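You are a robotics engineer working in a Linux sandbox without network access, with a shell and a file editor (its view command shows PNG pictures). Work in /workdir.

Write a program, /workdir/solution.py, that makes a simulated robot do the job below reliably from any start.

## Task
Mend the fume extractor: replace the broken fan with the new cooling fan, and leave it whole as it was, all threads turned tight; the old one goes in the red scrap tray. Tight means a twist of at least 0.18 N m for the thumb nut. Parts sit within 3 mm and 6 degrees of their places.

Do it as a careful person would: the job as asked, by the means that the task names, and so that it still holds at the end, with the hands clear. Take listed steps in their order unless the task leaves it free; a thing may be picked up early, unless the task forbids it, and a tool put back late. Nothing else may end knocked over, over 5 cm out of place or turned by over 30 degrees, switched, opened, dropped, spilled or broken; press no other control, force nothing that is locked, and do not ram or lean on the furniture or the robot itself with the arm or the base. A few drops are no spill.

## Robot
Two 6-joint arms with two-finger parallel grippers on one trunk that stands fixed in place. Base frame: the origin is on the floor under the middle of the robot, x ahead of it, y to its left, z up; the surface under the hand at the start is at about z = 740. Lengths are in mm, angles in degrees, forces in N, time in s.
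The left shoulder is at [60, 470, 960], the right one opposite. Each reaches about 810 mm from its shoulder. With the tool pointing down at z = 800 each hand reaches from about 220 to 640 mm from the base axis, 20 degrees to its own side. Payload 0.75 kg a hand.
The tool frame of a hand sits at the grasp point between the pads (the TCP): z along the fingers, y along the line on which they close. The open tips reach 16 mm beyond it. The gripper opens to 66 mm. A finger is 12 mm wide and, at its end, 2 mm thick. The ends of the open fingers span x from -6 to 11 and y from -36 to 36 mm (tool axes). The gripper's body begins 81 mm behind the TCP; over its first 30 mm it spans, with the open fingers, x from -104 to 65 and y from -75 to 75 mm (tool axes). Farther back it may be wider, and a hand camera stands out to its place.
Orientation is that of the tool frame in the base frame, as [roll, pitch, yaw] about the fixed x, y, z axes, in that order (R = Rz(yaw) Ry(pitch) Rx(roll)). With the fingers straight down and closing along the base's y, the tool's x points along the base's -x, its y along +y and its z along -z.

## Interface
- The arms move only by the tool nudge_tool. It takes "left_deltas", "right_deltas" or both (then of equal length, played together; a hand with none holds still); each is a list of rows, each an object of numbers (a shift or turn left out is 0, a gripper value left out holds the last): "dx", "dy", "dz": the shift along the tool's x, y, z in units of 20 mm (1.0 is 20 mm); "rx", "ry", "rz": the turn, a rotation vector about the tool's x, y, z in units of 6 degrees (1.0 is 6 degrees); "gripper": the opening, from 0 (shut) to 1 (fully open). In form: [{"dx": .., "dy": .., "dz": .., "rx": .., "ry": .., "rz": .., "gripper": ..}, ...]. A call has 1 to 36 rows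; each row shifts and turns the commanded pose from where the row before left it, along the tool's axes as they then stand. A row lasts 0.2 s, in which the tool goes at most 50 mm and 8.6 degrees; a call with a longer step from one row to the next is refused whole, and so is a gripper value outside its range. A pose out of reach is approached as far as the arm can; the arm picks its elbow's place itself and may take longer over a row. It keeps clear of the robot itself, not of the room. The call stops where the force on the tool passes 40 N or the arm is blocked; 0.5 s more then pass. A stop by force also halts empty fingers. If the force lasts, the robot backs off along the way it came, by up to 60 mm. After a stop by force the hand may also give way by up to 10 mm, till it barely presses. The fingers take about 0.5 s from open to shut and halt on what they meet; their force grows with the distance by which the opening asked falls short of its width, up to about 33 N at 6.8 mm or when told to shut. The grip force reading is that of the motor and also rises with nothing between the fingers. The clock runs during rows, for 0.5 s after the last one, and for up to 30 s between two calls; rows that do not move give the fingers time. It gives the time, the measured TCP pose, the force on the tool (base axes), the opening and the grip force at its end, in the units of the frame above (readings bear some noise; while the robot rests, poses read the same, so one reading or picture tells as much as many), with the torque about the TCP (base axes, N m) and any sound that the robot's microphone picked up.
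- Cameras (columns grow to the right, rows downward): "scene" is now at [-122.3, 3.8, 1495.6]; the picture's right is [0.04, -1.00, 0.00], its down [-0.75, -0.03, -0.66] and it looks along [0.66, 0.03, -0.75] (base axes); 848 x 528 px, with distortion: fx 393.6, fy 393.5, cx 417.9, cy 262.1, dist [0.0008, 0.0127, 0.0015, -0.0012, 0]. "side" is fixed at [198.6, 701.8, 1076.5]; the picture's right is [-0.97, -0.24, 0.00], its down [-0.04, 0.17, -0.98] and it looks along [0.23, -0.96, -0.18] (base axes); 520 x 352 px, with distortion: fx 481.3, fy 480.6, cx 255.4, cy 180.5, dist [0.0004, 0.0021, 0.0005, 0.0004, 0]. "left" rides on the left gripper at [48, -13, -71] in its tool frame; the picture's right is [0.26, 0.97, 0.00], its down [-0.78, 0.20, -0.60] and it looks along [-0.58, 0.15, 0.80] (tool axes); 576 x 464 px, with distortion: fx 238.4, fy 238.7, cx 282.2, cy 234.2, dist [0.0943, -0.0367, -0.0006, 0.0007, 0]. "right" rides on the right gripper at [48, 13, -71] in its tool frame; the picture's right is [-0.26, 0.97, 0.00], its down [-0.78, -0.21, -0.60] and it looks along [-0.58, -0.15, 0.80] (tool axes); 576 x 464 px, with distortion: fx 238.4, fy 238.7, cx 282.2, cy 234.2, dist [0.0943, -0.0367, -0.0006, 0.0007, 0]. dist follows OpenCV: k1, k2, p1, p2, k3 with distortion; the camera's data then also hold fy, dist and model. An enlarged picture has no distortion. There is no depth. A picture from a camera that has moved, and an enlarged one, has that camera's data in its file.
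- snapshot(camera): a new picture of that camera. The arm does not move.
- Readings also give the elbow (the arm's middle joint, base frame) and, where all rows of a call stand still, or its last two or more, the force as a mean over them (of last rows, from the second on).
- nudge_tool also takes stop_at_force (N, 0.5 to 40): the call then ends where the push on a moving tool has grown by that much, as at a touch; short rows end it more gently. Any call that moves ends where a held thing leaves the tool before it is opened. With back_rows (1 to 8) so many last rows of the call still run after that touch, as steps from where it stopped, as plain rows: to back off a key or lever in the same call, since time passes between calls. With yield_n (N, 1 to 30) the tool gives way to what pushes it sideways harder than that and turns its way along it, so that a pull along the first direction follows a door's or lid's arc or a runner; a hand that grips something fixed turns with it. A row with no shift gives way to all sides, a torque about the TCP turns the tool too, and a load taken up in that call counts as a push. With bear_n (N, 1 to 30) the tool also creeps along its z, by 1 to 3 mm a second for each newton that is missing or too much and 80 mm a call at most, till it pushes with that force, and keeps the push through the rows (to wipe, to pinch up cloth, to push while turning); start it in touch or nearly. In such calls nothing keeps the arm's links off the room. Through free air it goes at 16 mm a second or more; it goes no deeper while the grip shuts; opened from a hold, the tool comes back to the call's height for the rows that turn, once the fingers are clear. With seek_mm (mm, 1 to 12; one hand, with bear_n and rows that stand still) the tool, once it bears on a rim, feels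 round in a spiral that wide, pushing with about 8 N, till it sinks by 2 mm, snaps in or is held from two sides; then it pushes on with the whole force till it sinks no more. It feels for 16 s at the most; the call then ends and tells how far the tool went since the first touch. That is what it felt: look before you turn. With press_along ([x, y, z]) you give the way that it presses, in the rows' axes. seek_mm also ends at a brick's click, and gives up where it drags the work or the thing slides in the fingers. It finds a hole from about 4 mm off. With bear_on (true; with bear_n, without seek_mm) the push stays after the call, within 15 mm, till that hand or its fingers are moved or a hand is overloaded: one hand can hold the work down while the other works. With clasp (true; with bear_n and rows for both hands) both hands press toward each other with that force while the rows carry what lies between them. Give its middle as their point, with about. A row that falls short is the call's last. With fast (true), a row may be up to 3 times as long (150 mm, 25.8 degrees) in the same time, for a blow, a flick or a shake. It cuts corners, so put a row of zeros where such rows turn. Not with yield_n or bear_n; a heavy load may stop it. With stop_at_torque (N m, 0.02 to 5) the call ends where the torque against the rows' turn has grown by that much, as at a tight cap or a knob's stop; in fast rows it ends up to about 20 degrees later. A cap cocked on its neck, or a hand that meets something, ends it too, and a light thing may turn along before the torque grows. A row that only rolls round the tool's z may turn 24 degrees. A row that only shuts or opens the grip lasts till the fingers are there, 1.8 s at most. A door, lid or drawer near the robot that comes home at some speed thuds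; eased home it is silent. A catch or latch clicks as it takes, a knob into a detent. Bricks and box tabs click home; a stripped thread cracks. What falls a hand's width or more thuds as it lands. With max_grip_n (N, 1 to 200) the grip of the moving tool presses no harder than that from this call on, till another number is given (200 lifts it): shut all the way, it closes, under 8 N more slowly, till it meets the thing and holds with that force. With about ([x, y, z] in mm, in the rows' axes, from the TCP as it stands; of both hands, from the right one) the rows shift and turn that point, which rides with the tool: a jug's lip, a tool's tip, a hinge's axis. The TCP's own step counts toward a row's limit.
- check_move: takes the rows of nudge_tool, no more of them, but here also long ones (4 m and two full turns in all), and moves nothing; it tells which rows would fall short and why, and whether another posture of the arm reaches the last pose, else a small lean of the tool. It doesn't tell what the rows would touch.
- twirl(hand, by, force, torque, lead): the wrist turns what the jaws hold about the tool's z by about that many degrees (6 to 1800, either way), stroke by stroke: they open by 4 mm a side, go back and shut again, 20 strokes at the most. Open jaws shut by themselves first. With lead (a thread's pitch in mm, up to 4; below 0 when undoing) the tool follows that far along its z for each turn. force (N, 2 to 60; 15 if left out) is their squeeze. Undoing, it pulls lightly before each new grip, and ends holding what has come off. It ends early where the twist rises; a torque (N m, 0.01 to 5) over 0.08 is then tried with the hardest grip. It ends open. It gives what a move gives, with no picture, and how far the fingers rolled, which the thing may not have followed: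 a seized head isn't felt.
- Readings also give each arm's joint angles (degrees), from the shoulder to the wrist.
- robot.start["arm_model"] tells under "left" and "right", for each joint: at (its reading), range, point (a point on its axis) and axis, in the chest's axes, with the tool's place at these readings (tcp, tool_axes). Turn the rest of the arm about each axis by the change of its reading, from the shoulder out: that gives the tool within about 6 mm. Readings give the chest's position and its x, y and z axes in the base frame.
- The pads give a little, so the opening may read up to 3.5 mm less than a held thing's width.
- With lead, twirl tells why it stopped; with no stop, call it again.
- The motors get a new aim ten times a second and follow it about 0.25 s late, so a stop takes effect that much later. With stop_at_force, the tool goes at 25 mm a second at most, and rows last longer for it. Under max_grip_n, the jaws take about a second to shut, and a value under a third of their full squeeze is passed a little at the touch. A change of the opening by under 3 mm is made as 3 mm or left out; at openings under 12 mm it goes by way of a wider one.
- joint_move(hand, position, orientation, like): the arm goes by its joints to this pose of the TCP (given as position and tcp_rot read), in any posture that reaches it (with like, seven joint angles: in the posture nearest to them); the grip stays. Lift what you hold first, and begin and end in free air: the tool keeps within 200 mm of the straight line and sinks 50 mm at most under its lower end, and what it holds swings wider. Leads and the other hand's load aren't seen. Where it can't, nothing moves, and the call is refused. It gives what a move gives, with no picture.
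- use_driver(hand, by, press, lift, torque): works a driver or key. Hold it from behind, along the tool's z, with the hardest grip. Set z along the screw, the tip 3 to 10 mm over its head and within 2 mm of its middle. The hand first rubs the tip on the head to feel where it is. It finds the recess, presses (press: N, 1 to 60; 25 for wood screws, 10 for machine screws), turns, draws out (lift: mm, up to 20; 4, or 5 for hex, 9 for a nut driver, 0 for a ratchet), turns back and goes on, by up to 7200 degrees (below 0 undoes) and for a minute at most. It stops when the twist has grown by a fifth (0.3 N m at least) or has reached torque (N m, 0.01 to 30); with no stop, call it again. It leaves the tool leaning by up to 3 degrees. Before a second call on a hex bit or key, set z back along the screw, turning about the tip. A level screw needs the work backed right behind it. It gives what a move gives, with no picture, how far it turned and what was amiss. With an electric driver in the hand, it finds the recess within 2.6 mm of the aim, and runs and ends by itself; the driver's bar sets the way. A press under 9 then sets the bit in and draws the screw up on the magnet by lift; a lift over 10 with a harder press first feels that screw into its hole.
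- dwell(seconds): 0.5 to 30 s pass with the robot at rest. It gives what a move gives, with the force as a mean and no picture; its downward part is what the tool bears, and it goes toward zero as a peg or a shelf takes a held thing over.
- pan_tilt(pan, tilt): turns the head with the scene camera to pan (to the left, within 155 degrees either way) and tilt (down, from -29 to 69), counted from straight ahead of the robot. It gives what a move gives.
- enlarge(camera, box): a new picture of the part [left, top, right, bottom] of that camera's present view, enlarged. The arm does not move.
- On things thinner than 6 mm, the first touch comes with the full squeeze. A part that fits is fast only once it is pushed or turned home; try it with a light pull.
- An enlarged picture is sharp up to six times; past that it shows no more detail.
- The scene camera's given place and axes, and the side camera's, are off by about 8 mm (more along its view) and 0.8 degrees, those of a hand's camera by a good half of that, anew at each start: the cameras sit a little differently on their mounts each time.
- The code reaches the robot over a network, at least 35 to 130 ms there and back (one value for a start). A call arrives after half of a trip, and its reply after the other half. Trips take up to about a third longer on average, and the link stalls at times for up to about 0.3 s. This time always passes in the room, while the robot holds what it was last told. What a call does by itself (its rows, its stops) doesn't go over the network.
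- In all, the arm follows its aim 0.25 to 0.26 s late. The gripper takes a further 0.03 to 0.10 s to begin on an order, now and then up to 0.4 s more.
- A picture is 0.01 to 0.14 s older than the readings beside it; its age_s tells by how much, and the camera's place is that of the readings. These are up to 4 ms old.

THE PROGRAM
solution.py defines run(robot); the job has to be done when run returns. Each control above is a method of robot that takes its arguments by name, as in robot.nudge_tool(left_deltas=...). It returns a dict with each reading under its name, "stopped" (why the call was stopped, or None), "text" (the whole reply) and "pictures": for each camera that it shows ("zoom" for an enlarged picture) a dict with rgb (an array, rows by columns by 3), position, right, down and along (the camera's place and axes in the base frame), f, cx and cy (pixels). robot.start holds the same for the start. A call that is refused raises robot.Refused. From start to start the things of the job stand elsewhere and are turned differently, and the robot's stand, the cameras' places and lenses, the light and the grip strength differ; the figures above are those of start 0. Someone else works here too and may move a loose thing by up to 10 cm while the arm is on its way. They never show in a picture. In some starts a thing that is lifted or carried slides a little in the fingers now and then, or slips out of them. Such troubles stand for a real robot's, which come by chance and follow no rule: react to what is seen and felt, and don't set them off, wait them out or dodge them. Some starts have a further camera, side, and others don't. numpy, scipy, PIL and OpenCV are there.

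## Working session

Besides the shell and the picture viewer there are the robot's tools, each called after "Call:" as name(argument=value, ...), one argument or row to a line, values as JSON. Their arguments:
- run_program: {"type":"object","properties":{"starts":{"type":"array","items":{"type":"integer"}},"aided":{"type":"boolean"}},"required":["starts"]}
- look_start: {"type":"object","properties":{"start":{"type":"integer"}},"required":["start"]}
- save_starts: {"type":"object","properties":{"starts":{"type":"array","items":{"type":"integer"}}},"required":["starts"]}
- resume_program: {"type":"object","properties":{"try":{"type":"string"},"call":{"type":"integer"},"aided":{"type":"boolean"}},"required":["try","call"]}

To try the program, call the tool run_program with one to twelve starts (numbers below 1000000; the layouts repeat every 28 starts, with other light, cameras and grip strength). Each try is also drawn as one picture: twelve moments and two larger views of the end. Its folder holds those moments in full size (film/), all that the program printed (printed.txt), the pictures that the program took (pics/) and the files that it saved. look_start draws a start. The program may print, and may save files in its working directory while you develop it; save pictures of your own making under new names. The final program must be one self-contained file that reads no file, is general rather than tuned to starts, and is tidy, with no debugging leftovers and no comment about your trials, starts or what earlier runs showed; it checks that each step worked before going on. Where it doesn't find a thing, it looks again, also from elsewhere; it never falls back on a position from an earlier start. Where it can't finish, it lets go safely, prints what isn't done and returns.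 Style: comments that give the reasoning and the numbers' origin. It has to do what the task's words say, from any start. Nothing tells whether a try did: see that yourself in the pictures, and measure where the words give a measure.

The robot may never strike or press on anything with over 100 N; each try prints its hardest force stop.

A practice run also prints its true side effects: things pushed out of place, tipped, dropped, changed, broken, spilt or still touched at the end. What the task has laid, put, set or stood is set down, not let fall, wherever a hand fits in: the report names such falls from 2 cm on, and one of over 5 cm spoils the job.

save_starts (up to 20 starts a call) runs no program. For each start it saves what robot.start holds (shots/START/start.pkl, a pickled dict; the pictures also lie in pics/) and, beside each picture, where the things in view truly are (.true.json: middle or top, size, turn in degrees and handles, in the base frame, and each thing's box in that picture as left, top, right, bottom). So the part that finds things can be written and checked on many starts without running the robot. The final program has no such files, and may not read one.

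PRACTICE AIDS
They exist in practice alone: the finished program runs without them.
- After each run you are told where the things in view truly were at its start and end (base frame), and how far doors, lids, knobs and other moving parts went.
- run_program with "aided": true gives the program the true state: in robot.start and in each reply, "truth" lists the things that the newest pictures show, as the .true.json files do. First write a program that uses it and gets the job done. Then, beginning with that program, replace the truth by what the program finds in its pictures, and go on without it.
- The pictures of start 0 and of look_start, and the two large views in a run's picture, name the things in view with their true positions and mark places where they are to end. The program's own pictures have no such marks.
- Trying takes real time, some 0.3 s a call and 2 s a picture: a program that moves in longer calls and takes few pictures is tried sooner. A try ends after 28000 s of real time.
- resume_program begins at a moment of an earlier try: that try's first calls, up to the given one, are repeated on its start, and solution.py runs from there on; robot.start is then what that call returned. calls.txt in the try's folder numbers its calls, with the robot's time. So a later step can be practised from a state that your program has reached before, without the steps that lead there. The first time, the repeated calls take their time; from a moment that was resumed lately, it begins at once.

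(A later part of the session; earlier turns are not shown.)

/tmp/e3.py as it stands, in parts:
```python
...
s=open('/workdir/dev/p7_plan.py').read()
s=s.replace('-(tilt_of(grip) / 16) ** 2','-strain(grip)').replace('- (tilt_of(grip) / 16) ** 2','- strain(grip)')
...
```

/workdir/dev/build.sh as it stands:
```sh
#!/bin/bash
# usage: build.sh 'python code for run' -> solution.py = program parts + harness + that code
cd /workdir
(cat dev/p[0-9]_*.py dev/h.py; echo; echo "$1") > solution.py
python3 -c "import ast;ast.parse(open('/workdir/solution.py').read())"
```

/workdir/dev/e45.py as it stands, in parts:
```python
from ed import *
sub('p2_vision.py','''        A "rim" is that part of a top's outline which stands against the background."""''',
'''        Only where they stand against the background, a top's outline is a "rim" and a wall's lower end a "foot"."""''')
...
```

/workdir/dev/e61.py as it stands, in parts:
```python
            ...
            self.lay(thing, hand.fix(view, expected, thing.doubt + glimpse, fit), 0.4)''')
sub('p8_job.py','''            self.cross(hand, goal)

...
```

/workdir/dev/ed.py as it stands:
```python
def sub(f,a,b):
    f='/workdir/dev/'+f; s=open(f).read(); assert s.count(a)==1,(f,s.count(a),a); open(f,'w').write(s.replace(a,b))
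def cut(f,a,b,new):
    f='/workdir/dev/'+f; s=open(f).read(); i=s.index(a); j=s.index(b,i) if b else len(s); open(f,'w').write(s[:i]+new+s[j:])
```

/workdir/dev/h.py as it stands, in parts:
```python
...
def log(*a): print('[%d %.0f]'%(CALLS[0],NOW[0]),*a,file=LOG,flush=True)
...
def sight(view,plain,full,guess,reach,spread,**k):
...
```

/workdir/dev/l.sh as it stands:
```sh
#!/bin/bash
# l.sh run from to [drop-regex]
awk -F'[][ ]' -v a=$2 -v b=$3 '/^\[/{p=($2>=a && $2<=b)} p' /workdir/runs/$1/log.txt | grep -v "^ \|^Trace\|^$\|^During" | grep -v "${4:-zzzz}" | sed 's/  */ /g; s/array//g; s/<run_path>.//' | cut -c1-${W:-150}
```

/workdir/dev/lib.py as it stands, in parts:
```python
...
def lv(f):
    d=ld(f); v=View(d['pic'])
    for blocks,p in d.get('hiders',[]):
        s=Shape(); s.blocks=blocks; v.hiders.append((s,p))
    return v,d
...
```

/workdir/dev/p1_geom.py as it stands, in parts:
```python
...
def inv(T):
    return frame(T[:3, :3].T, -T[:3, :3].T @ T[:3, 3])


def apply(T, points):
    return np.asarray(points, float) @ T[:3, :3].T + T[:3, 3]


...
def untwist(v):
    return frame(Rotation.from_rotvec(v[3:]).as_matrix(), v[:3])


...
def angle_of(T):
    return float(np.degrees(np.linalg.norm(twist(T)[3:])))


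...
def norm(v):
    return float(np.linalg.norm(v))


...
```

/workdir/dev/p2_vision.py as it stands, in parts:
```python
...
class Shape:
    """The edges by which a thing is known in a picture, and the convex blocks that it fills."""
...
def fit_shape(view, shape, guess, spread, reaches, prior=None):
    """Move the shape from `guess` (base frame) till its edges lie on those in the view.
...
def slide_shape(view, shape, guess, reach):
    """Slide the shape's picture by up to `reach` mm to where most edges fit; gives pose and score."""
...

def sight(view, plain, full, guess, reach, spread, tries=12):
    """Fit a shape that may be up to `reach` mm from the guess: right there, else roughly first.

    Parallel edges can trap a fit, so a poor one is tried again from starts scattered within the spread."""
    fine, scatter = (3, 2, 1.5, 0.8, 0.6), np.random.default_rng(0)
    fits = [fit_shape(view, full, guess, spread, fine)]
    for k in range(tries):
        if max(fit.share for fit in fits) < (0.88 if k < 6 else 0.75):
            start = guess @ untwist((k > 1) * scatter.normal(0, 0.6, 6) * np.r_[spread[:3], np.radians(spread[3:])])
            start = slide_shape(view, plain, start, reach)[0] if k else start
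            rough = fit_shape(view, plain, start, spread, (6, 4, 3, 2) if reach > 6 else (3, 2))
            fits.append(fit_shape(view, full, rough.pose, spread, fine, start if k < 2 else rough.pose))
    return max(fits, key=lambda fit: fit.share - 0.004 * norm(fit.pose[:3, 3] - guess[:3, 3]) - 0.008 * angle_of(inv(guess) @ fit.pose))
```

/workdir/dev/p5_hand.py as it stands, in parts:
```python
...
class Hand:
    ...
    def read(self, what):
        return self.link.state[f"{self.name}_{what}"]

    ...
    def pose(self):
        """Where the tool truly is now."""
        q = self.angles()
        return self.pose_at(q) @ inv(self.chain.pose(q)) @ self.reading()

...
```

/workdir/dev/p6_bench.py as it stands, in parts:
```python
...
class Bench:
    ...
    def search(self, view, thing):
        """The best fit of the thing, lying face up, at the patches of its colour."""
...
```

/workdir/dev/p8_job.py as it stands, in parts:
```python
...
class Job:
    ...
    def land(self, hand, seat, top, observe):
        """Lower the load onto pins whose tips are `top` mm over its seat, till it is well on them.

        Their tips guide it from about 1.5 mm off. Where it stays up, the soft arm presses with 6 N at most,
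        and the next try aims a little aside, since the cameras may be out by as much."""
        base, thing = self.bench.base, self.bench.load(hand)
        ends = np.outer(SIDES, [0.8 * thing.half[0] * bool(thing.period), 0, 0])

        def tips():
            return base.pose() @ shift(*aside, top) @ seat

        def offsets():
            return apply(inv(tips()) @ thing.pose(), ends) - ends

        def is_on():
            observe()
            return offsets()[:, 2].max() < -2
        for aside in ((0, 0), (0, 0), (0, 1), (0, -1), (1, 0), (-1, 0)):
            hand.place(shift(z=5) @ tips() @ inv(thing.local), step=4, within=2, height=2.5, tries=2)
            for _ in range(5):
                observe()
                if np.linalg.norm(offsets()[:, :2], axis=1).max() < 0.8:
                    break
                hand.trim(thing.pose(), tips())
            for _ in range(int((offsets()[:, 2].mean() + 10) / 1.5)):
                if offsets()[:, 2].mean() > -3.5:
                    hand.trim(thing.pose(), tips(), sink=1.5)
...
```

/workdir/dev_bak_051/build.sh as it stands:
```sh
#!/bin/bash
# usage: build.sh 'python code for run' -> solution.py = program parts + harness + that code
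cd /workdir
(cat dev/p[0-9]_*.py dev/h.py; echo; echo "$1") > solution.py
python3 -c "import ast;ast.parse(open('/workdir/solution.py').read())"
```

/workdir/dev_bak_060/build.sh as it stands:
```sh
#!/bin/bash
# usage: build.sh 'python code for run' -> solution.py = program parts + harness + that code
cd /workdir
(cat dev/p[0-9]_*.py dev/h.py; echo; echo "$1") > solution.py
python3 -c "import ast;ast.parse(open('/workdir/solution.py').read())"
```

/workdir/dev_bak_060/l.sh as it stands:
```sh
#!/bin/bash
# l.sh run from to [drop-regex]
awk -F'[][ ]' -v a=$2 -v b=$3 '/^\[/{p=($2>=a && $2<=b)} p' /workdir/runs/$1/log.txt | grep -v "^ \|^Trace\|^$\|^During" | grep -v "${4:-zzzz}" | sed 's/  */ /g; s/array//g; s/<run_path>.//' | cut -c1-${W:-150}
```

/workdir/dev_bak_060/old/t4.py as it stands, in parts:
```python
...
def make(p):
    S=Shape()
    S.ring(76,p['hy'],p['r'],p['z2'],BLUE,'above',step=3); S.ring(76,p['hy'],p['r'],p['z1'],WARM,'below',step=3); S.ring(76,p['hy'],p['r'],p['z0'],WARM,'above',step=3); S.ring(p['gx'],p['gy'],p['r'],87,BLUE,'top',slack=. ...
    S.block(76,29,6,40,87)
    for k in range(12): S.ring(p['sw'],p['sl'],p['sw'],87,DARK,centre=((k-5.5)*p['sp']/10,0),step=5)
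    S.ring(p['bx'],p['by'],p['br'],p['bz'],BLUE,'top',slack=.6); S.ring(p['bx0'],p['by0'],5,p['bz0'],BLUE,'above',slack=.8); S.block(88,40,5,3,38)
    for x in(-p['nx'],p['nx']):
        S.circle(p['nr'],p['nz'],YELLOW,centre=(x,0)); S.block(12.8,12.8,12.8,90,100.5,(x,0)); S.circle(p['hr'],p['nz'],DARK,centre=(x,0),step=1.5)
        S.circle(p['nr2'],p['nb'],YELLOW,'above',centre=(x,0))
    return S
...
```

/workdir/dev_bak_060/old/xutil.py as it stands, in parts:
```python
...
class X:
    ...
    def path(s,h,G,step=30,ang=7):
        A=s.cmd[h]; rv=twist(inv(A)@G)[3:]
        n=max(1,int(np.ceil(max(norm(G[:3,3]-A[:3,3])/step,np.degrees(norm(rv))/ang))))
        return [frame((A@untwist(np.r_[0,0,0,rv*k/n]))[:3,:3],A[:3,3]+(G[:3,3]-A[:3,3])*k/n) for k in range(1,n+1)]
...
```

```bash
cd /workdir/dev; ./l.sh 062_start249 412 462 | head -100; ls ../runs/062_start249/v04*
```

```text
[412 654] l 5 [330.2 69.1 885.7] F [ 0.2 -0.6 -2.7] Tz 0.02 gap 38.0 
[413 655] DONE extractor[356 3 748 124] scrap[ 502 -327 748 90] cover[356 3 788 124] new[370 -18 788 34] broken[ 503 -327 753 15] sound[342 25 788 124
[413 655] CK 10@413
[413 655] STEP 10 screw on the second nut
[413 655] choose thumb nut ('right', 'lean 0', [([ 319.7, -254.5, 748. , 30.6]), ([392.1, -50.7, 835. , 63.6])])
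[413 655] grasp right thumb nut
[414 662] l 32 [318.8 425.3 979.5] F [ 3.2 -0.4 -0.9] Tz 0.02 gap 38.0 
[416 665] r 7 [38] [ 329.1 -238.9 896.4] F [-4.3 -3.6 0.6] Tz 0.0 gap 38.0 
[417 667] r 7 [ 330.1 -239.7 821.6] F [1. 0.6 1.6] Tz -0.01 gap 38.0 
[418 667] fit look thumb nut 0.94 62 [-2. 0.4 0. -0. 0.1 0. ]
[418 667] err right [-0.8 -0.1 -0.3 2.2 0.6 0.2] [ -4.7 -11.7 -0.4]
[418 667] T broken[507,-316,762]/-164/0
[419 668] r 6 [ 325.6 -239.8 787.4] F [ 2.1 -0.3 1.5] Tz -0.01 gap 38.0 
[420 668] fit look thumb nut 0.88 58 [-0.6 -0.3 0.3 -0.9 0.7 -1.3]
[420 668] err right [-0.9 -0.1 -0.3 2.2 0.5 0.2] [ -4.7 -11.7 -0.6]
[421 670] r 2 [ 322.9 -244.3 786. ] F [-1.3 0.1 1.2] Tz -0.02 gap 38.0 
[422 670] fit look thumb nut 0.86 57 [-0.2 -0.3 0.1 -0.4 1. -0.4]
[422 670] err right [-0.9 -0.2 -0.2 2.3 0.4 0.2] [ -4.7 -11.7 -0.6]
[423 671] r 2 [ 326.1 -241.7 786.1] F [-0.8 0.5 0.4] Tz 0.07 gap 38.0 
[424 671] fit look thumb nut 0.86 57 [ 0.2 0.1 0.1 0.2 0. -0. ]
[424 671] err right [-0.9 -0.2 -0.2 2.2 0.4 0.2] [ -4.7 -11.6 -0.6]
[425 673] r 5 [ 326. -240.3 766.5] F [0.4 1. 1.3] Tz 0.04 gap 38.0 
[426 674] r 2 [14] [ 325.6 -241.6 766.7] F [-0.3 -0.7 -0.8] Tz 0.03 gap 23.2 grip 30 
[426 674] lift right
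[427 676] r 6 [ 325.7 -242.2 781.9] F [-0.3 -1.1 -5.1] Tz -0.04 gap 23.2 grip 31 
[428 676] fit find_load thumb nut 0.83 44 [-0.9 -0.1 0.8 -0.7 1. -0.6]
[428 676] load [ 3.2 -0.2 18.9] tilt 1
[428 676] T nut[322,-245,771]/98/1
[429 680] r 19 [398.3 -36.7 920.8] F [-7.2 -9.6 -2.4] Tz 0.0 gap 23.2 grip 31 
[430 680] fit find_load thumb nut 0.87 46 [ 0.7 0.1 -0.8 0.9 -1.1 0. ]
[430 680] load [ 2.5 -0.1 19.7] tilt 0
[430 680] fit look extractor 0.92 265 [-6.3 -4. 6. -0.9 4.6 -0.4]
[430 680] err right [-2.9 0.8 0.3 6.6 -1.1 -2.3] [ -8. -16.8 -1.3]
[430 680] T nut[396,-42,910]/131/1
[431 682] r 4 [396.9 -28.8 891.9] F [1. 1.5 1.3] Tz -0.05 gap 23.2 grip 30 
[432 682] fit find_load thumb nut 0.87 46 [ 0.2 0. -0.2 0.1 -0.3 0. ]
[432 682] load [ 2.3 -0.1 19.9] tilt 1
[432 682] fit look extractor 0.94 196 [-3.1 2. -6.4 0.8 1.3 -0. ]
[432 682] err right [-3. 0.4 0.2 7.1 -1.5 -2.5] [ -8.5 -17.7 -1.2]
[432 682] T nut[395,-35,881]/130/4
[432 682] land right
[433 683] r 5 [396.8 -29.3 879.3] F [1.4 1.4 1.9] Tz 0.0 gap 23.2 grip 31 
[434 683] fit find_load thumb nut 0.87 46 [-0.1 0. 0.1 0.1 0.2 -0. ]
[434 683] load [ 2.4 -0.1 19.8] tilt 1
[434 683] fit look extractor 0.94 169 [-1.9 0.5 -3.1 0.3 0.9 -0.1]
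[434 683] err right [-3. 0.3 0.2 7.4 -1.6 -2.6] [ -8.7 -18. -0.9]
[434 683] T nut[395,-35,868]/130/5
[435 685] r 2 [395.5 -31.2 876.5] F [-1. -0.8 -0.2] Tz 0.0 gap 23.2 grip 31 
[436 685] fit find_load thumb nut 0.85 45 [-0.2 0.2 0.3 0.7 0.2 -0.4]
[436 685] load [ 2.6 0.2 19.5] tilt 1
[436 685] fit look extractor 0.93 151 [-0.3 0.1 -1.7 0.1 0.5 -0.1]
[436 685] err right [-3.1 0.2 0.2 7.5 -1.6 -2.6] [ -8.8 -18.1 -0.8]
[436 685] T nut[393,-37,866]/131/6
[437 686] r 2 [396.5 -30.2 875.4] F [-0.2 -1. 0.5] Tz 0.0 gap 23.2 grip 30 
[438 686] fit find_load thumb nut 0.87 46 [-1.5 -0.1 1.5 -0.8 2.8 0.3]
[438 686] load [ 4.1 0.1 18. ] tilt 2
[438 686] fit look extractor 0.93 154 [-0.3 -0.1 -1.3 0.1 0.5 0. ]
[438 686] err right [-3.1 0.2 0.2 7.5 -1.7 -2.7] [ -8.9 -18.4 -0.7]
[438 686] T nut[394,-37,865]/131/6
[439 687] r 2 [396.9 -29.8 874. ] F [-3.1 -4.6 -1. ] Tz 0.06 gap 23.2 grip 31 
[440 687] fit find_load thumb nut 0.87 46 [ 0.1 -0. -0.1 -0. -0.1 -0. ]
[440 687] load [ 4.1 0.1 18.1] tilt 2
[440 687] fit look extractor 0.93 156 [-0.5 0. -1.1 0.2 0.4 -0. ]
[440 687] err right [-3.1 0.2 0.2 7.6 -1.7 -2.7] [ -9.1 -18.6 -0.6]
[440 687] T nut[395,-36,863]/131/6
[441 688] r 2 [396.5 -29.2 873.9] F [0.9 0.5 0.5] Tz 0.0 gap 23.2 grip 31 
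[442 688] fit find_load thumb nut 0.87 47 [-0.1 0. 0.1 -0.2 0.1 0. ]
[442 688] load [ 4.1 0.1 17.9] tilt 2
[442 688] fit look extractor 0.93 156 [-0.4 0.3 -0.8 0.1 0.3 0. ]
[442 688] err right [-3.1 0.2 0.2 7.7 -1.8 -2.7] [ -9.1 -18.7 -0.6]
[442 688] T nut[394,-35,863]/131/6
[443 689] r 2 [397.1 -28.8 875. ] F [-6.5 -9.7 -1. ] Tz 0.0 gap 23.2 grip 30 
[444 690] r 2 [397.7 -28.3 875. ] F [-2.6 -4.5 1.1] Tz 0.02 gap 23.2 grip 30 
[445 691] r 2 [396. -30.6 873.6] F [-1.4 -2.5 0.6] Tz 0.02 gap 23.2 grip 31 
[446 692] r 2 [396.8 -28.9 873.4] F [-1. -1. 1.5] Tz 0.0 gap 23.2 grip 31 
[447 693] r 2 [396.7 -29.5 870.5] F [-4.7 -5.9 0.5] Tz -0.06 gap 23.2 grip 31 
[448 694] r 2 [397.9 -28.3 870.4] F [-1.9 -3.3 0.9] Tz -0.07 gap 23.2 grip 31 
[449 695] r 2 [397.4 -27.9 869.5] F [-0.2 -1.1 1. ] Tz 0.06 gap 23.2 grip 31 
[450 696] r 2 [396.1 -29.9 867.8] F [0.4 0.4 0.9] Tz 0.0 gap 23.2 grip 31 
[451 697] r 2 [397.5 -28.5 864.5] F [1.8 2.4 2.3] Tz -0.05 gap 23.2 grip 31 
[452 697] fit find_load thumb nut 0.85 45 [ 0.1 -0.2 -0.2 -0.3 0. 0.2]
[452 697] load [ 4. -0.1 18.2] tilt 3
[452 697] fit look extractor 0.91 150 [-2.3 0.2 -5.2 0.5 1.7 -0.1]
[452 697] err right [-3.2 0. 0.2 8.2 -2.1 -2.9] [ -9.4 -19.7 0.1]
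[452 697] T nut[395,-35,854]/131/6
[453 698] r 4 [396.2 -28.5 860. ] F [5.4 9. 1.7] Tz 0.0 gap 23.2 grip 30 
[453 698] release right thumb nut extractor
[454 699] r 2 [38] [396.2 -28.5 859.6] F [ 4.4 6.7 -0.4] Tz 0.0 gap 38.3 
[455 701] r 5 [395.5 -29.4 881. ] F [ 1. 0.5 -3.8] Tz 0.01 gap 38.3 
[456 706] r 22 [38] [397.4 -32.4 910.9] F [-1.5 -0.8 0.9] Tz -0.02 gap 38.3 
[457 706] fit look extractor 0.76 324 [ 9. 2.6 2.2 0.3 -6.9 0.6]
[457 706] err right [-0.9 0.2 -0.2 1.9 0. -1.3] [ -8.9 -12.4 3.4]
[457 706] T nut[395,-32,844]/137/32
[458 708] r 6 [400.6 -43.4 875.3] F [ 7.7 11.1 -0.6] Tz -0.02 gap 38.3 
[459 709] r 2 [401.1 -41.8 874.8] F [ 6.9 9.1 -0.4] Tz 0.0 gap 38.3 
[460 709] fit look extractor 0.73 268 [ 0.5 -0.2 0.3 -0.4 -0.4 -0.1]
[460 709] err right [-0.9 0.2 -0.2 1.6 0.5 -1.2] [ -8.9 -12.3 3.6]
[460 709] fit measure thumb nut 0.26 17 [-1.7 2.8 -0.4 -0.1 -0.1 0. ]
[460 709] Traceback (most recent call last):
Trouble: the thumb nut is not where it should be
../runs/062_start249/v0460_4.pkl
../runs/062_start249/v0468_5.pkl
```

```bash
cd /workdir/dev; awk '/STEP 8/,/STEP 9/' ../runs/062_start244/log.txt | grep -v "err \|fit \|T " | sed 's/  */ /g' | cut -c1-110 | head -170
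```

```text
[220 400] STEP 8 put the cover back
[220 400] put_on_studs cover
[220 400] choose cover ('left', 'lean 0', [array([492.6, 142.5, 748. , 121.8]), array([350. , 11.9, 788. , 81.
[220 400] grasp left cover
[221 404] r 18 [ 303.7 -419.3 977.2] F [4.4 1.2 0.9] Tz 0.01 gap 61.6 
[223 409] l 14 [66] [494.6 139.6 900.9] F [-8.7 7. -0.8] Tz 0.01 gap 65.9 
[224 410] l 5 [493.5 140.1 854.7] F [ 0.8 -0.4 2. ] Tz -0.02 gap 65.9 
[226 412] l 6 [493.5 140.3 820.8] F [ 1.3 -0.4 2.1] Tz 0.01 gap 65.9 
[228 414] l 5 [493.3 140.3 808.1] F [ 1.2 -0.7 1.6] Tz -0.03 gap 65.9 
[230 416] l 8 [492.2 141.4 768.7] F [-2.1 1.5 2.2] Tz 0.0 gap 65.9 
[231 417] l 2 [49] [492.2 141.9 768.7] F [-1.2 0.9 0.1] Tz 0.01 gap 56.9 grip 33 
[231 417] lift left
[232 419] l 6 [493. 141. 785.7] F [ 4.7 -3.6 -4.7] Tz -0.04 gap 56.9 grip 32 
[233 419] load [ 0.1 -1.1 21.2] tilt 1
[234 423] l 17 [349.9 11. 898.3] F [-6.6 9.2 -2.4] Tz -0.02 gap 56.9 grip 33 
[235 424] l 2 [350.9 11.2 883. ] F [ 1. -1.7 1.7] Tz 0.0 gap 56.9 grip 33 
[236 427] r 12 [ 316.7 -255.3 910.3] F [-2.9 -3. 1.5] Tz 0.0 gap 61.6 
[238 427] rel [-3.1 0.9 75.1 0. 0.1 -0.3]
[238 427] land left
[239 430] l 4 [351.8 14.3 870.8] F [ 0.9 -1.7 -0.1] Tz -0.02 gap 56.9 grip 33 
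[241 430] rel [ 0.4 0.5 63.6 0.2 -0.2 -0.1]
[242 431] l 2 [351.8 14.5 870.4] F [0.3 0.5 1. ] Tz -0.02 gap 56.9 grip 33 
[243 432] l 2 [352.7 14. 867.5] F [ 1.2 -2.1 2.8] Tz -0.03 gap 56.9 grip 33 
[244 433] l 2 [351.8 13.7 867.3] F [-0.5 1.4 0.3] Tz 0.01 gap 56.9 grip 32 
[245 434] l 2 [351.9 13.7 867.2] F [-3.9 5.1 2.4] Tz 0.02 gap 56.9 grip 33 
[246 435] l 2 [352.3 13.4 867.1] F [-0.8 1.3 5.2] Tz 0.02 gap 56.9 grip 33 
[247 436] l 2 [352.5 13.4 867. ] F [-5.2 7.1 4.3] Tz 0.0 gap 56.9 grip 33 
[248 437] l 2 [352.5 13.4 867. ] F [-3.5 4.5 5.8] Tz -0.02 gap 56.9 grip 33 
[249 438] l 2 [352.2 13.6 867. ] F [-3. 5.1 7. ] Tz -0.06 gap 56.9 grip 32 
[250 439] l 2 [352.2 13.5 867. ] F [-4.5 6.3 8.5] Tz 0.04 gap 56.9 grip 32 
[252 439] rel [-0.4 0.1 59.8 -0.1 0.4 0.1]
[253 440] l 4 [351.3 14.4 873.2] F [ 0.4 -0.9 -5.4] Tz -0.01 gap 56.9 grip 33 
[255 440] rel [ 0.3 0.9 66.2 0.2 0.1 0.1]
[256 443] l 2 [352. 13.5 874.3] F [ 2.9 -5.6 -4. ] Tz 0.02 gap 56.9 grip 32 
[258 443] rel [-0.3 0. 67.2 -0.1 0.4 0.1]
[259 445] l 2 [353.4 12.8 875.1] F [-3.1 4.9 -2. ] Tz -0.01 gap 56.9 grip 33 
[260 446] l 2 [353. 13.3 874.9] F [-3.2 5.7 -2.4] Tz -0.02 gap 56.9 grip 32 
[261 447] l 2 [351.2 13.6 875.7] F [-5.7 8.5 -2.4] Tz -0.01 gap 56.9 grip 33 
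[262 448] l 2 [351.6 14. 874.8] F [-4. 6.3 -1.3] Tz 0.0 gap 56.9 grip 33 
[263 449] l 2 [352.1 13.4 874.4] F [-3. 3.3 -0.2] Tz 0.0 gap 56.9 grip 32 
[264 450] l 2 [353.3 12.9 873.1] F [-0.7 1.1 0.7] Tz 0.0 gap 56.9 grip 33 
[265 451] l 2 [351.9 14.2 869.1] F [-2.4 4. -0.6] Tz 0.01 gap 56.9 grip 33 
[266 452] l 2 [351.9 14.1 867.9] F [-5.8 9. -1.1] Tz -0.02 gap 56.9 grip 33 
[267 453] l 2 [352.4 12.6 867.6] F [-6.3 10. 0.3] Tz -0.04 gap 56.9 grip 33 
[268 454] l 2 [352.5 12.6 867.5] F [ 0.9 -2.5 3.7] Tz 0.02 gap 56.9 grip 32 
[269 454] l 2 [352.3 12.7 867.3] F [ 1.1 -1.4 4. ] Tz -0.02 gap 56.9 grip 33 
[270 456] l 2 [351.5 14.4 867.3] F [ 0.7 -0.9 4.7] Tz 0.01 gap 56.9 grip 33 
[272 456] rel [ 0.8 0.8 60. 0.5 0.3 0. ]
[273 457] l 4 [350.7 15.6 871.9] F [ 1.9 -1.7 -5. ] Tz -0.05 gap 56.9 grip 33 
[274 458] l 2 [351.9 12.6 875. ] F [-0.5 0.3 -3.7] Tz 0.0 gap 56.9 grip 33 
[275 459] l 2 [349. 14.7 870.3] F [ 1.9 -2.7 -0.3] Tz 0.04 gap 56.9 grip 33 
[277 459] rel [ 0.7 3.5 62.6 0.2 -0.5 0.1]
[278 461] l 2 [351.1 14.5 868.3] F [-3.8 6. -0.7] Tz 0.02 gap 56.9 grip 33 
[280 461] rel [ 0.5 1.3 61. -0.5 -0.3 -0.1]
[281 462] l 2 [351.3 14.2 868. ] F [-5.1 8.3 0.9] Tz 0.01 gap 56.9 grip 33 
[282 463] l 2 [351.5 13.5 867.7] F [-5.7 7.5 2.6] Tz 0.01 gap 56.9 grip 33 
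[283 464] l 2 [351.7 13.2 867.7] F [-4.7 8.4 1.3] Tz 0.0 gap 56.9 grip 32 
[284 465] l 2 [351.7 13.1 867.7] F [-3. 5. 2.7] Tz -0.03 gap 56.9 grip 33 
[285 466] l 2 [351.6 13.2 867.1] F [-3.7 4.8 3.5] Tz -0.06 gap 56.9 grip 32 
[286 467] l 2 [351.6 13.2 867.1] F [-3.3 5.5 5. ] Tz -0.03 gap 56.9 grip 32 
[287 468] l 2 [351.4 13.5 867.1] F [-3.5 4.1 5.7] Tz 0.01 gap 56.9 grip 33 
[289 468] rel [-0.6 0.6 60. -0.6 0.4 0.1]
[290 470] l 4 [351.4 13.2 873.1] F [ 3.2 -4.7 -3.6] Tz 0.03 gap 56.9 grip 33 
[292 470] rel [-0.7 0.3 66.1 -0.5 0.2 0.2]
[293 472] l 2 [352.4 13.2 874.2] F [ 1.5 -0.6 -4. ] Tz 0.03 gap 56.9 grip 33 
[295 472] rel [ 0.1 -0.7 67.2 -0.7 0.1 -0.1]
[296 474] l 2 [353.6 12.6 875.2] F [0.2 1. 0.1] Tz 0.02 gap 56.9 grip 33 
[297 475] l 2 [352.8 13.2 874.8] F [0. 0. 0.9] Tz 0.0 gap 56.9 grip 32 
[298 476] l 2 [351.8 13.7 871.3] F [ 1.7 -1.7 -0.5] Tz 0.01 gap 56.9 grip 33 
[299 477] l 2 [351.8 13.7 870.1] F [-2.6 4.3 0.2] Tz -0.02 gap 56.9 grip 32 
[300 478] l 2 [352.8 13.7 867.7] F [-4.5 6.3 -0.2] Tz 0.0 gap 56.9 grip 33 
[301 479] l 2 [352.8 12. 867.1] F [-3.9 6.5 0.2] Tz 0.01 gap 56.9 grip 33 
[302 480] l 2 [352.8 11.9 867.1] F [-1.3 1.2 2.1] Tz 0.04 gap 56.9 grip 32 
[303 481] l 2 [352.5 12.1 867.1] F [-0.6 0.7 3.8] Tz -0.01 gap 56.9 grip 33 
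[304 482] l 2 [352.5 12.1 867.1] F [ 1.2 -2.6 3.2] Tz 0.04 gap 56.9 grip 33 
[305 483] l 2 [352.6 12.3 867. ] F [-2.1 0.8 4.4] Tz 0.0 gap 56.9 grip 33 
[306 484] l 2 [352.1 13. 866.9] F [-0.6 1.9 6.4] Tz 0.02 gap 56.9 grip 33 
[307 485] l 2 [352.2 13. 866.8] F [-3.1 1.5 11. ] Tz -0.01 gap 56.9 grip 32 
[309 485] rel [-0.3 -0.3 59.7 -0.9 0.4 -0. ]
[310 486] l 4 [352.1 12.9 872.1] F [ 0. -0.5 -4.7] Tz -0.04 gap 56.9 grip 33 
[312 486] rel [-0.7 -0.5 65.3 -0.8 0.1 -0. ]
[313 488] l 2 [351.5 14.6 873.9] F [ 0. 0.1 -3.2] Tz 0.0 gap 56.9 grip 33 
[315 488] rel [ 1.7 0.6 66.8 -0.5 -0.3 0. ]
[316 490] l 2 [352.6 12.6 874.8] F [ 4. -7.7 -2.4] Tz 0.02 gap 56.9 grip 33 
[318 490] rel [-0.3 -0.9 67.7 -0.9 0.1 0. ]
[319 493] l 2 [352.1 13.8 876.3] F [ 7.2 -10.9 -2.6] Tz 0.0 gap 56.9 grip 32 
[321 493] rel [ 0.3 -0.4 69.4 -0.9 0.1 -0.1]
[322 495] l 2 [351.7 15.2 880. ] F [-1.1 0.7 -3.7] Tz 0.01 gap 56.9 grip 33 
[324 495] rel [ 2.2 0.3 72.7 -0.6 -0.4 -0. ]
[325 497] l 2 [351.4 13.4 880.3] F [ 4.8 -7.6 -2. ] Tz 0.01 gap 56.9 grip 33 
[326 498] l 2 [350.9 15. 878.1] F [-1.6 2.6 -0.8] Tz 0.03 gap 56.9 grip 33 
[327 499] l 2 [351.5 15.1 876. ] F [-4.3 5.5 -0.4] Tz 0.0 gap 56.9 grip 32 
[328 500] l 2 [352.5 13.4 875.6] F [-1.9 3.2 0.5] Tz -0.01 gap 56.9 grip 32 
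[329 501] l 2 [352.4 13.6 874. ] F [ 1.2 -3. 0.5] Tz 0.01 gap 56.9 grip 33 
[330 502] l 2 [350.6 15.4 872.6] F [-5.6 8.8 -2.4] Tz 0.0 gap 56.9 grip 33 
[331 503] l 2 [351.6 13.8 871.1] F [-3.8 6.4 -0.6] Tz 0.01 gap 56.9 grip 33 
[332 504] l 2 [352.4 14. 869.9] F [-3.4 5.5 -1.1] Tz 0.02 gap 56.9 grip 33 
[333 505] l 2 [352.2 13.4 867.6] F [-5.6 9. -1.6] Tz -0.04 gap 56.9 grip 33 
[334 506] l 2 [352. 13.7 867.7] F [-4. 9. -0.1] Tz 0.04 gap 56.9 grip 33 
[335 507] l 2 [352. 13.7 867.7] F [-4.6 7.8 0.9] Tz -0.03 gap 56.9 grip 33 
[336 508] l 2 [352. 13.6 867.7] F [-4.9 8.3 2.8] Tz 0.01 gap 56.9 grip 33 
[337 508] l 2 [352. 13.6 867.6] F [-1.5 2.6 3.9] Tz -0.04 gap 56.9 grip 33 
[338 510] l 2 [352. 13.4 866.9] F [-3.3 6.2 3.6] Tz -0.02 gap 56.9 grip 33 
[339 510] l 2 [351.9 13.4 866.8] F [ 0.2 -1.1 8.1] Tz -0.01 gap 56.9 grip 32 
[340 512] l 2 [351.9 13.4 866.8] F [-3.5 4.9 6.5] Tz 0.01 gap 56.9 grip 32 
[341 512] l 2 [352. 13.4 866.8] F [-3.4 6.6 7.8] Tz 0.03 gap 56.9 grip 33 
[343 512] rel [ 0.8 -0. 59.6 -0.2 0.4 0. ]
[344 514] l 4 [351.6 13.6 873. ] F [ 0.1 -0.8 -4.9] Tz -0.03 gap 56.9 grip 33 
[345 515] l 2 [351.3 11.6 874. ] F [ 0.9 -1.4 -3.6] Tz 0.0 gap 56.9 grip 33 
[346 516] l 2 [352.7 12.2 871.1] F [-5.4 10. -2. ] Tz -0.03 gap 56.9 grip 33 
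[348 516] rel [-0.2 -0.6 63.9 0.2 -0.2 0.2]
[349 518] l 2 [351.8 10.5 870.3] F [-3.8 7.7 -0.5] Tz -0.02 gap 56.9 grip 33 
[351 518] rel [-1.8 0. 63.2 0.3 0.1 0. ]
[352 519] l 2 [351.9 10.2 870.2] F [ 1. -2.6 -0.3] Tz -0.04 gap 56.9 grip 32 
[353 520] l 2 [351.5 10.9 870.1] F [-1.3 3.9 -0.5] Tz -0.02 gap 56.9 grip 32 
[354 521] l 2 [352.1 11.8 867.6] F [-4.5 7.1 -1.2] Tz 0.0 gap 56.9 grip 33 
[355 522] l 2 [352.3 9.7 867. ] F [ 1.2 -0.4 2.4] Tz 0.02 gap 56.9 grip 32 
[356 523] l 2 [352.3 9.7 867. ] F [ 0.1 -0.2 3.4] Tz 0.02 gap 56.9 grip 32 
[357 524] l 2 [350.5 11.3 863.5] F [-4.7 8.3 -1.8] Tz 0.05 gap 56.9 grip 33 
[358 525] l 2 [351.4 10.9 862.5] F [-2.9 5.2 -0.3] Tz 0.05 gap 56.9 grip 32 
[360 525] rel [-1. 0.3 55. 0.4 -0.4 -0.4]
[361 530] l 16 [350.7 10.8 818.1] F [ 1.4 -1.2 1.9] Tz -0.01 gap 56.9 grip 33 
[362 532] l 6 [351.1 10.2 809.1] F [0.3 0.3 4.6] Tz -0.01 gap 56.9 grip 32 
[362 532] release left cover extractor
[363 532] l 2 [66] [350.6 10.9 808.1] F [-2.5 4.9 -1.8] Tz 0.0 gap 65.9 
[364 535] l 10 [350.8 10.9 865.5] F [-0.2 -1. -3.6] Tz 0.01 gap 65.9 
[365 536] DONE extractor[350 12 748 81] scrap[ 397 -317 748 174] cover[350 12 788 81] new[346 -13 788 81] brok
[365 536] CK 9@365
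[365 536] STEP 9 screw on the first nut
```

```bash
cd /workdir/dev; cat sv.py; ./build.sh 'def run(robot):
    global KEEP; KEEP=True
    def stop(*a): raise SystemExit
    Job.land=lambda j,h,s,t,o:(o(),1/0)
    run_steps(robot,"062_start249/ck10.pk",11)'
```

```text
import sys; sys.path.insert(0,'/workdir/dev')
from lib import *
def shp(d): s=Shape(); s.__dict__.update(d); return s
if __name__=='__main__':
    ims=[];names=[]
    for f in sys.argv[2:]:
        v,d=lv(f); ims.append(draw(v,[(shp(d['full']),d['pose'])],zoom=2,crop=sys.argv[1]=='c')); names.append(f.split('/')[-1])
    mont(ims,min(3,len(ims)),min(1000,1900//min(3,len(ims))),names)
```

Call:
resume_program(
  try="062_start249",
  call=413,
  aided=true,
)

```text
start 249: the program ran to its end; ended at 717 s after 39 calls; force stops 0; side effects: none; picture: runs/063_start249/film.png
truly, at the start (base frame, mm): fume extractor base middle [434.0, 6.0, 797.0], turned -56.0 degrees; cooling fan middle [370.0, -172.0, 758.0], turned 40.0 degrees; fan shroud middle [434.0, 6.0, 800.0], turned -56.0 degrees; carbon filter middle [434.0, 6.0, 818.0], turned -56.0 degrees; intake grille middle [434.0, 6.0, 830.0], turned -56.0 degrees; thumb nut middle [398.0, 60.0, 842.0], turned -56.0 degrees; thumb nut middle [471.0, -48.0, 842.0], turned -56.0 degrees; red scrap tray top [509.0, -316.0, 752.0], turned -89.0 degrees; grey parts board middle [445.0, -72.0, 744.0], turned -89.0 degrees; red scrap tray middle [509.0, -316.0, 763.0], turned -89.0 degrees; fume extractor leaflet middle [716.0, -40.0, 873.0], turned -90.0 degrees
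truly, at the end (base frame, mm): fume extractor base middle [364.0, 11.0, 797.0], turned -56.0 degrees; cooling fan middle [379.0, -10.0, 798.0], turned 34.0 degrees; fan shroud middle [364.0, 11.0, 800.0], turned -56.0 degrees; carbon filter middle [364.0, 11.0, 818.0], turned -56.0 degrees; intake grille middle [364.0, 11.0, 830.0], turned -56.0 degrees; thumb nut middle [328.0, 65.0, 842.0], turned -150.0 degrees; thumb nut middle [346.0, -365.0, 755.0], turned 38.0 degrees; broken fan middle [507.0, -316.0, 762.0], turned -164.0 degrees; red scrap tray top [508.0, -316.0, 752.0], turned -89.0 degrees; red scrap tray middle [508.0, -316.0, 763.0], turned -89.0 degrees; orange cloth middle [654.0, 427.0, 766.0], its own corners [[540.0, 469.0, 741.0], [680.0, 443.0, 741.0], [796.0, 349.0, 741.0], [598.0, 468.0, 800.0]], 19% lying open; grey parts board middle [445.0, -72.0, 744.0], turned -89.0 degrees
(434) FAILED 10 screw on the second nut 434 ZeroDivisionError('division by zero')
extractor[356   4 748 124] scrap[ 502 -327  748   90] cover[356   4 788 124] new[371 -18 788  34] broken[ 503 -327  753   15] sound[342  25 788 124] thumb[393 -50 860  64] thumb[320  58 835 124]
```

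```bash
cd /workdir/dev; ./l.sh 063_start249 428 435; ls ../runs/063_start249/v043*; python3 sv.py f $(ls ../runs/063_start249/v0430_* | tail -1) $(ls ../runs/063_start249/v0432_* | tail -1); ls -t ../pics | head -3
```

```text
[428 676] r 5 [ 325. -241.5 780.8] F [-0.4 -0.3 -6.1] Tz 0.06 gap 23.2 grip 31 
[429 676] fit find_load thumb nut 0.83 44 [-1. -0.3 1.3 -0.7 1.2 0. ]
[429 676] load [ 1.7 -0.2 18.4] tilt 1
[429 676] T nut[323,-244,770]/97/1
[430 681] r 19 [397.8 -40.1 919.9] F [-7.5 -9.6 -2.1] Tz -0.01 gap 23.2 grip 31 
[431 681] fit find_load thumb nut 0.87 46 [ 0.9 0.2 -0.7 1.4 -1.3 -0.4]
[431 681] load [ 0.9 0. 19.1] tilt 1
[431 681] fit look extractor 0.98 259 [-3.9 -4.1 -0.2 -0.4 -0.7 -0.2]
[431 681] err right [ 0.1 -0.2 -0.2 1.8 1. 0.9] [ -3.4 -11.3 -0. ]
[431 681] T nut[396,-44,910]/130/1
[432 683] r 5 [402.9 -39.8 875.5] F [0.6 1.1 2.5] Tz -0.05 gap 23.2 grip 31 
[433 683] fit find_load thumb nut 0.85 45 [ 0.1 0. -0.1 0.2 -0.1 -0. ]
[433 683] load [ 0.7 0.1 19.2] tilt 1
[433 683] fit look extractor 0.99 169 [ 0.9 0.1 -0.4 0.4 -0.1 -0.1]
[433 683] err right [ 0.1 -0.3 -0.1 1.5 0.7 0.9] [ -3.7 -12.2 0.4]
[433 683] T nut[401,-44,866]/130/0
[434 683] fit find_load thumb nut 0.85 45 [ 0. 0. -0. 0. -0.1 -0. ]
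[434 683] load [ 0.7 0.1 19.2] tilt 2
[434 683] fit look extractor 0.99 170 [-0. 0. -0.1 0.1 0. -0. ]
[434 683] err right [ 0.1 -0.3 -0.1 1.5 0.6 0.8] [ -3.8 -12.3 0.4]
[434 683] Traceback (most recent call last):
ZeroDivisionError: division by zero
[434 683] Traceback (most recent call last):
ZeroDivisionError: division by zero
[434 683] stand_back
[434 683] lift right
[435 685] r 7 [403.7 -39.2 897. ] F [-0.3 0. -3.5] Tz 0.03 gap 23.2 grip 30 
../runs/063_start249/v0431_6.pkl
../runs/063_start249/v0431_7.pkl
../runs/063_start249/v0433_8.pkl
../runs/063_start249/v0433_9.pkl
../runs/063_start249/v0434_10.pkl
../runs/063_start249/v0434_11.pkl
../runs/063_start249/v0437_12.pkl
a.png
b.png
m2.pngls: cannot access '../runs/063_start249/v0430_*': No such file or directory
ls: cannot access '../runs/063_start249/v0432_*': No such file or directory
Traceback (most recent call last):
  File "/workdir/dev/sv.py", line 8, in <module>
    mont(ims,min(3,len(ims)),min(1000,1900//min(3,len(ims))),names)
                                      ~~~~^^~~~~~~~~~~~~~~~
ZeroDivisionError: integer division or modulo by zero
```

```bash
cd /workdir/dev; cat lib.py | head -60; cat > t47.py <<'E'
import sys,glob,time; sys.path.insert(0,'/workdir/dev')
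from lib import *
import lib
def shp(d): s=Shape(); s.__dict__.update(d); return s
def sight2(view, plain, full, guess, reach, spread, tries=12, always=2):
    fine, scatter = (3, 2, 1.5, 0.8, 0.6), np.random.default_rng(0)
    fits = [fit_shape(view, full, guess, spread, fine)]
    for k in range(tries):
        if k<always or max(fit.share for fit in fits) < (0.88 if k < 6 else 0.75):
            start = guess @ untwist((k > 1) * scatter.normal(0, 0.6, 6) * np.r_[spread[:3], np.radians(spread[3:])])
            start = slide_shape(view, plain, start, reach)[0] if k else start
            rough = fit_shape(view, plain, start, spread, (6, 4, 3, 2) if reach > 6 else (3, 2))
            fits.append(fit_shape(view, full, rough.pose, spread, fine, start if k < 2 else rough.pose))
    return max(fits, key=lambda fit: fit.share - 0.004 * norm(fit.pose[:3, 3] - guess[:3, 3]) - 0.008 * angle_of(inv(guess) @ fit.pose))
for f in sys.argv[1:]:
    v,d=lv(f); full,plain=shp(d['full']),shp(d['plain']); T=d['pose']
    for always in (0,1,2):
        rng=np.random.default_rng(1); bad=[]; t=time.time()
        for i in range(50):
            g=T@untwist(rng.normal(0,1,6)*np.r_[5,5,2,np.radians([1,1,1.5])])
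            r=sight2(v,plain,full,g,d['reach'],d['spread'],always=always)
            e=norm(apply(r.pose,[-65,0,99])-apply(T,[-65,0,99]))
            if e>2: bad.append((round(e),round(r.share,2)))
        print(f[-12:],always,'%.2fs'%((time.time()-t)/50),bad)
E
python3 t47.py ../runs/063_start249/v0431_7.pkl ../runs/063_start249/v0433_9.pkl
```

```text
import glob,pickle,sys,json
from scipy.spatial import ConvexHull
for f in sorted(glob.glob('/workdir/dev/p[0-9]_*.py')): exec(compile(open(f).read(),f,'exec'))
np.set_printoptions(precision=2, suppress=True, linewidth=200)
sys.path.insert(0,'/workdir/dev')
from mont import mont
def ld(f): return pickle.load(open(glob.glob(f)[0],'rb'))
def draw(view, items, zoom=1, crop=True):
    im=cv2.resize(view.rgb[:,:,::-1],None,fx=zoom,fy=zoom,interpolation=cv2.INTER_CUBIC).copy()
    allp=[]
    for shape,pose in items:
        pts,pix,nrm,con,sl=visible_edges(view,shape,inv(view.pose)@pose)
        if len(pts)==0: continue
        off,st=edge_candidates(view,pix,nrm,con,3)
        ok=np.any((st>0)&(np.abs(off)<3*np.hypot(.35,sl*view.f[0]/np.median(pts[:,2]))[:,None]),1)
        for p,o in zip(pix,ok):
            q=((p+.5)*zoom-.5)
            cv2.circle(im,tuple(np.round(q*16).astype(int)),20,(0,255,0) if o else (255,0,255),-1,cv2.LINE_AA,4)
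        allp.append(pix*zoom)
    if crop and allp:
        p=np.vstack(allp); a=np.maximum(p.min(0)-30,0).astype(int); b=(p.max(0)+30).astype(int)
        im=im[a[1]:b[1],a[0]:b[0]]
    return im
def rectify(view, pose, z, hx, hy, s=6):
    x,y=np.meshgrid(np.arange(-hx*s,hx*s+1)/s,-np.arange(-hy*s,hy*s+1)/s)
    P=apply(pose,np.stack([x,y,np.full(x.shape,z)],-1))
    im=cv2.remap(view.rgb,view.project(P).astype(np.float32),None,cv2.INTER_CUBIC)[:,:,::-1].copy()
    for k in range(-(hx//10)*10,hx+1,10):
        cv2.line(im,((k+hx)*s,0),((k+hx)*s,8),(0,255,255),1); cv2.putText(im,str(k),((k+hx)*s-8,20),0,.35,(0,255,255),1)
    for k in range(-(hy//10)*10,hy+1,10):
        cv2.line(im,(0,(hy-k)*s),(8,(hy-k)*s),(0,255,255),1); cv2.putText(im,str(k),(10,(hy-k)*s+4),0,.35,(0,255,255),1)
    return im
def tcp(r,h): return shift(*r[h+'_position'])@turn('xyz',r[h+'_tcp_rot'])
def tw(T): v=twist(T); v[3:]=np.degrees(v[3:]); return v
def lv(f):
    d=ld(f); v=View(d['pic'])
    for blocks,p in d.get('hiders',[]):
        s=Shape(); s.blocks=blocks; v.hiders.append((s,p))
    return v,d
def last(): return sorted(glob.glob('/workdir/runs/*'))[-1]
/v0431_7.pkl 0 0.07s [(14, 0.94), (14, 0.93), (14, 0.93)]
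/v0431_7.pkl 1 0.10s [(14, 0.93)]
/v0431_7.pkl 2 0.15s [(14, 0.93)]
/v0433_9.pkl 0 0.11s [(25, 0.8)]
/v0433_9.pkl 1 0.12s [(25, 0.8)]
/v0433_9.pkl 2 0.14s [(25, 0.8)]
```

```bash
cd /workdir/dev; cat > t47.py <<'E'
import sys,glob,time; sys.path.insert(0,'/workdir/dev')
from lib import *
def shp(d): s=Shape(); s.__dict__.update(d); return s
def sight2(view, plain, full, guess, reach, spread, tries=12, good=0.88):
    def score(fit): return fit.share - 0.004 * norm(fit.pose[:3, 3] - guess[:3, 3]) - 0.008 * angle_of(inv(guess) @ fit.pose)
    fine, scatter = (3, 2, 1.5, 0.8, 0.6), np.random.default_rng(0)
    fits = [fit_shape(view, full, guess, spread, fine)]
    for k in range(tries):
        if max(map(score,fits)) < (good if k < 6 else 0.75):
            start = guess @ untwist((k > 1) * scatter.normal(0, 0.6, 6) * np.r_[spread[:3], np.radians(spread[3:])])
            start = slide_shape(view, plain, start, reach)[0] if k else start
            rough = fit_shape(view, plain, start, spread, (6, 4, 3, 2) if reach > 6 else (3, 2))
            fits.append(fit_shape(view, full, rough.pose, spread, fine, start if k < 2 else rough.pose))
    return max(fits, key=score)
for f in sys.argv[1:]:
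    v,d=lv(f); full,plain=shp(d['full']),shp(d['plain']); T=d['pose']
    for good in (0,0.88,0.93):
        rng=np.random.default_rng(1); bad=[]; t=time.time()
        for i in range(120):
            g=T@untwist(rng.normal(0,1,6)*np.r_[5,5,2,np.radians([1,1,1.5])])
            r=sight2(v,plain,full,g,d['reach'],d['spread'],good=good) if good else sight(v,plain,full,g,d['reach'],d['spread'])
            e=norm(apply(r.pose,[-65,0,99])-apply(T,[-65,0,99]))
            if e>2: bad.append((round(e),round(r.share,2),int(angle_of(inv(g)@r.pose))))
        print(f[-12:],good,'%.2fs'%((time.time()-t)/120),bad)
E
python3 t47.py ../runs/063_start249/v0431_7.pkl & python3 t47.py ../runs/063_start249/v0433_9.pkl; wait
```

```text
/v0431_7.pkl 0 0.09s [(14, 0.94, 5), (14, 0.93, 5), (14, 0.93, 4), (14, 0.94, 6), (14, 0.93, 4), (14, 0.93, 3), (14, 0.94, 5), (14, 0.93, 5), (14, 0.93, 7), (28, 0.75, 10)]
/v0431_7.pkl 0.88 0.10s [(11, 0.83, 4)]
/v0431_7.pkl 0.93 0.11s [(11, 0.83, 4)]
/v0433_9.pkl 0 0.11s [(25, 0.8, 11), (25, 0.8, 10)]
/v0433_9.pkl 0.88 0.12s []
/v0433_9.pkl 0.93 0.14s []
```

```bash
cd /workdir/dev; cat > e62.py <<'E'
exec(open('ed.py').read())
cut('p2_vision.py','def sight(',None,'''def sight(view, plain, full, guess, reach, spread, tries=12):
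    """Fit a shape that may be up to `reach` mm from the guess: right there, else roughly first.

    Parallel edges can trap a fit: one slot out and tilted by 5 degrees, the grille still matches with 0.93 of its
    edges. So one that is poor or far from the guess is tried again from starts scattered within the spread."""
    def score(fit):
        return fit.share - 0.004 * norm(fit.pose[:3, 3] - guess[:3, 3]) - 0.008 * angle_of(inv(guess) @ fit.pose)
    fine, scatter = (3, 2, 1.5, 0.8, 0.6), np.random.default_rng(0)
    fits = [fit_shape(view, full, guess, spread, fine)]
    for k in range(tries):
        if max(map(score, fits)) < (0.9 if k < 6 else 0.75):
            start = guess @ untwist((k > 1) * scatter.normal(0, 0.6, 6) * np.r_[spread[:3], np.radians(spread[3:])])
            start = slide_shape(view, plain, start, reach)[0] if k else start
            rough = fit_shape(view, plain, start, spread, (6, 4, 3, 2) if reach > 6 else (3, 2))
            fits.append(fit_shape(view, full, rough.pose, spread, fine, start if k < 2 else rough.pose))
    return max(fits, key=score)
''')
sub('p8_job.py','''        for aside in ((0, 0), (0, 0), (0, 1), (0, -1), (1, 0), (-1, 0)):
''','''        for k in range(12):
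            aside = 0.6 * np.sqrt(k) * np.array([np.cos(2.4 * k), np.sin(2.4 * k)])  # evenly over a disc 4 mm wide
''')
sub('p8_job.py','''Their tips guide it from about 1.5 mm off. Where it stays up, the soft arm presses with 6 N at most,''','''Their tips guide it from about 1 mm off. Where it stays up, the soft arm presses with about 8 N,''')
E
python3 e62.py; ./build.sh 'def run(robot): run_steps(robot)'; cd ../runs; python3 - <<'E'
# how many landing tries were needed, per run and step
import glob,re,collections
C=collections.defaultdict(list)
for d in sorted(glob.glob('05[1-9]_*')+glob.glob('06[0-2]_*')):
    try: L=open(d+'/log.txt').read().split('\n')
    except: continue
    step=None; 
    for i,l in enumerate(L):
        m=re.search(r'\] STEP (\d+)',l)
        if m: step=int(m.group(1))
        if re.search(r'\] land ',l):
            a=int(l[1:].split()[0])
            for l2 in L[i+1:]:
                if re.search(r'\] (release|lift|stand_back)',l2): C[step].append(int(l2[1:].split()[0])-a); break
for k in C: print(k,sorted(C[k]))
E
```

```text
7 [8, 10, 10, 10, 10, 10, 11, 11, 11, 11, 11, 12, 12, 12, 12, 12, 13, 13, 13, 13, 14, 14, 14, 14, 15, 15, 15, 15, 16, 16, 16, 16, 16, 16, 16, 17, 17, 17, 17, 19, 20, 20, 20, 20, 20, 21, 22]
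8 [3, 10, 10, 11, 11, 11, 12, 12, 12, 12, 12, 13, 14, 14, 14, 14, 14, 15, 15, 15, 16, 16, 17, 18, 18, 18, 18, 18, 19, 19, 20, 20, 21, 21, 21, 21, 21, 22, 22, 23, 23, 23, 23, 24, 24, 24, 24, 24, 24, 26, 26, 27, 27, 27, 28, 28, 29, 31, 32, 33, 46, 71, 124, 162]
9 [8, 9, 9, 10, 10, 11, 11, 11, 11, 11, 11, 11, 12, 12, 12, 12, 12, 13, 13, 14, 14, 14, 15, 15, 16, 16, 17, 17, 18, 18, 20, 22, 23, 23, 24]
10 [9, 9, 9, 9, 9, 9, 9, 10, 10, 11, 12, 12, 12, 12, 13, 13, 13, 13, 14, 14, 14, 15, 15, 15, 15, 15, 16, 16, 16, 17, 17, 17, 19, 21, 23, 41]
```

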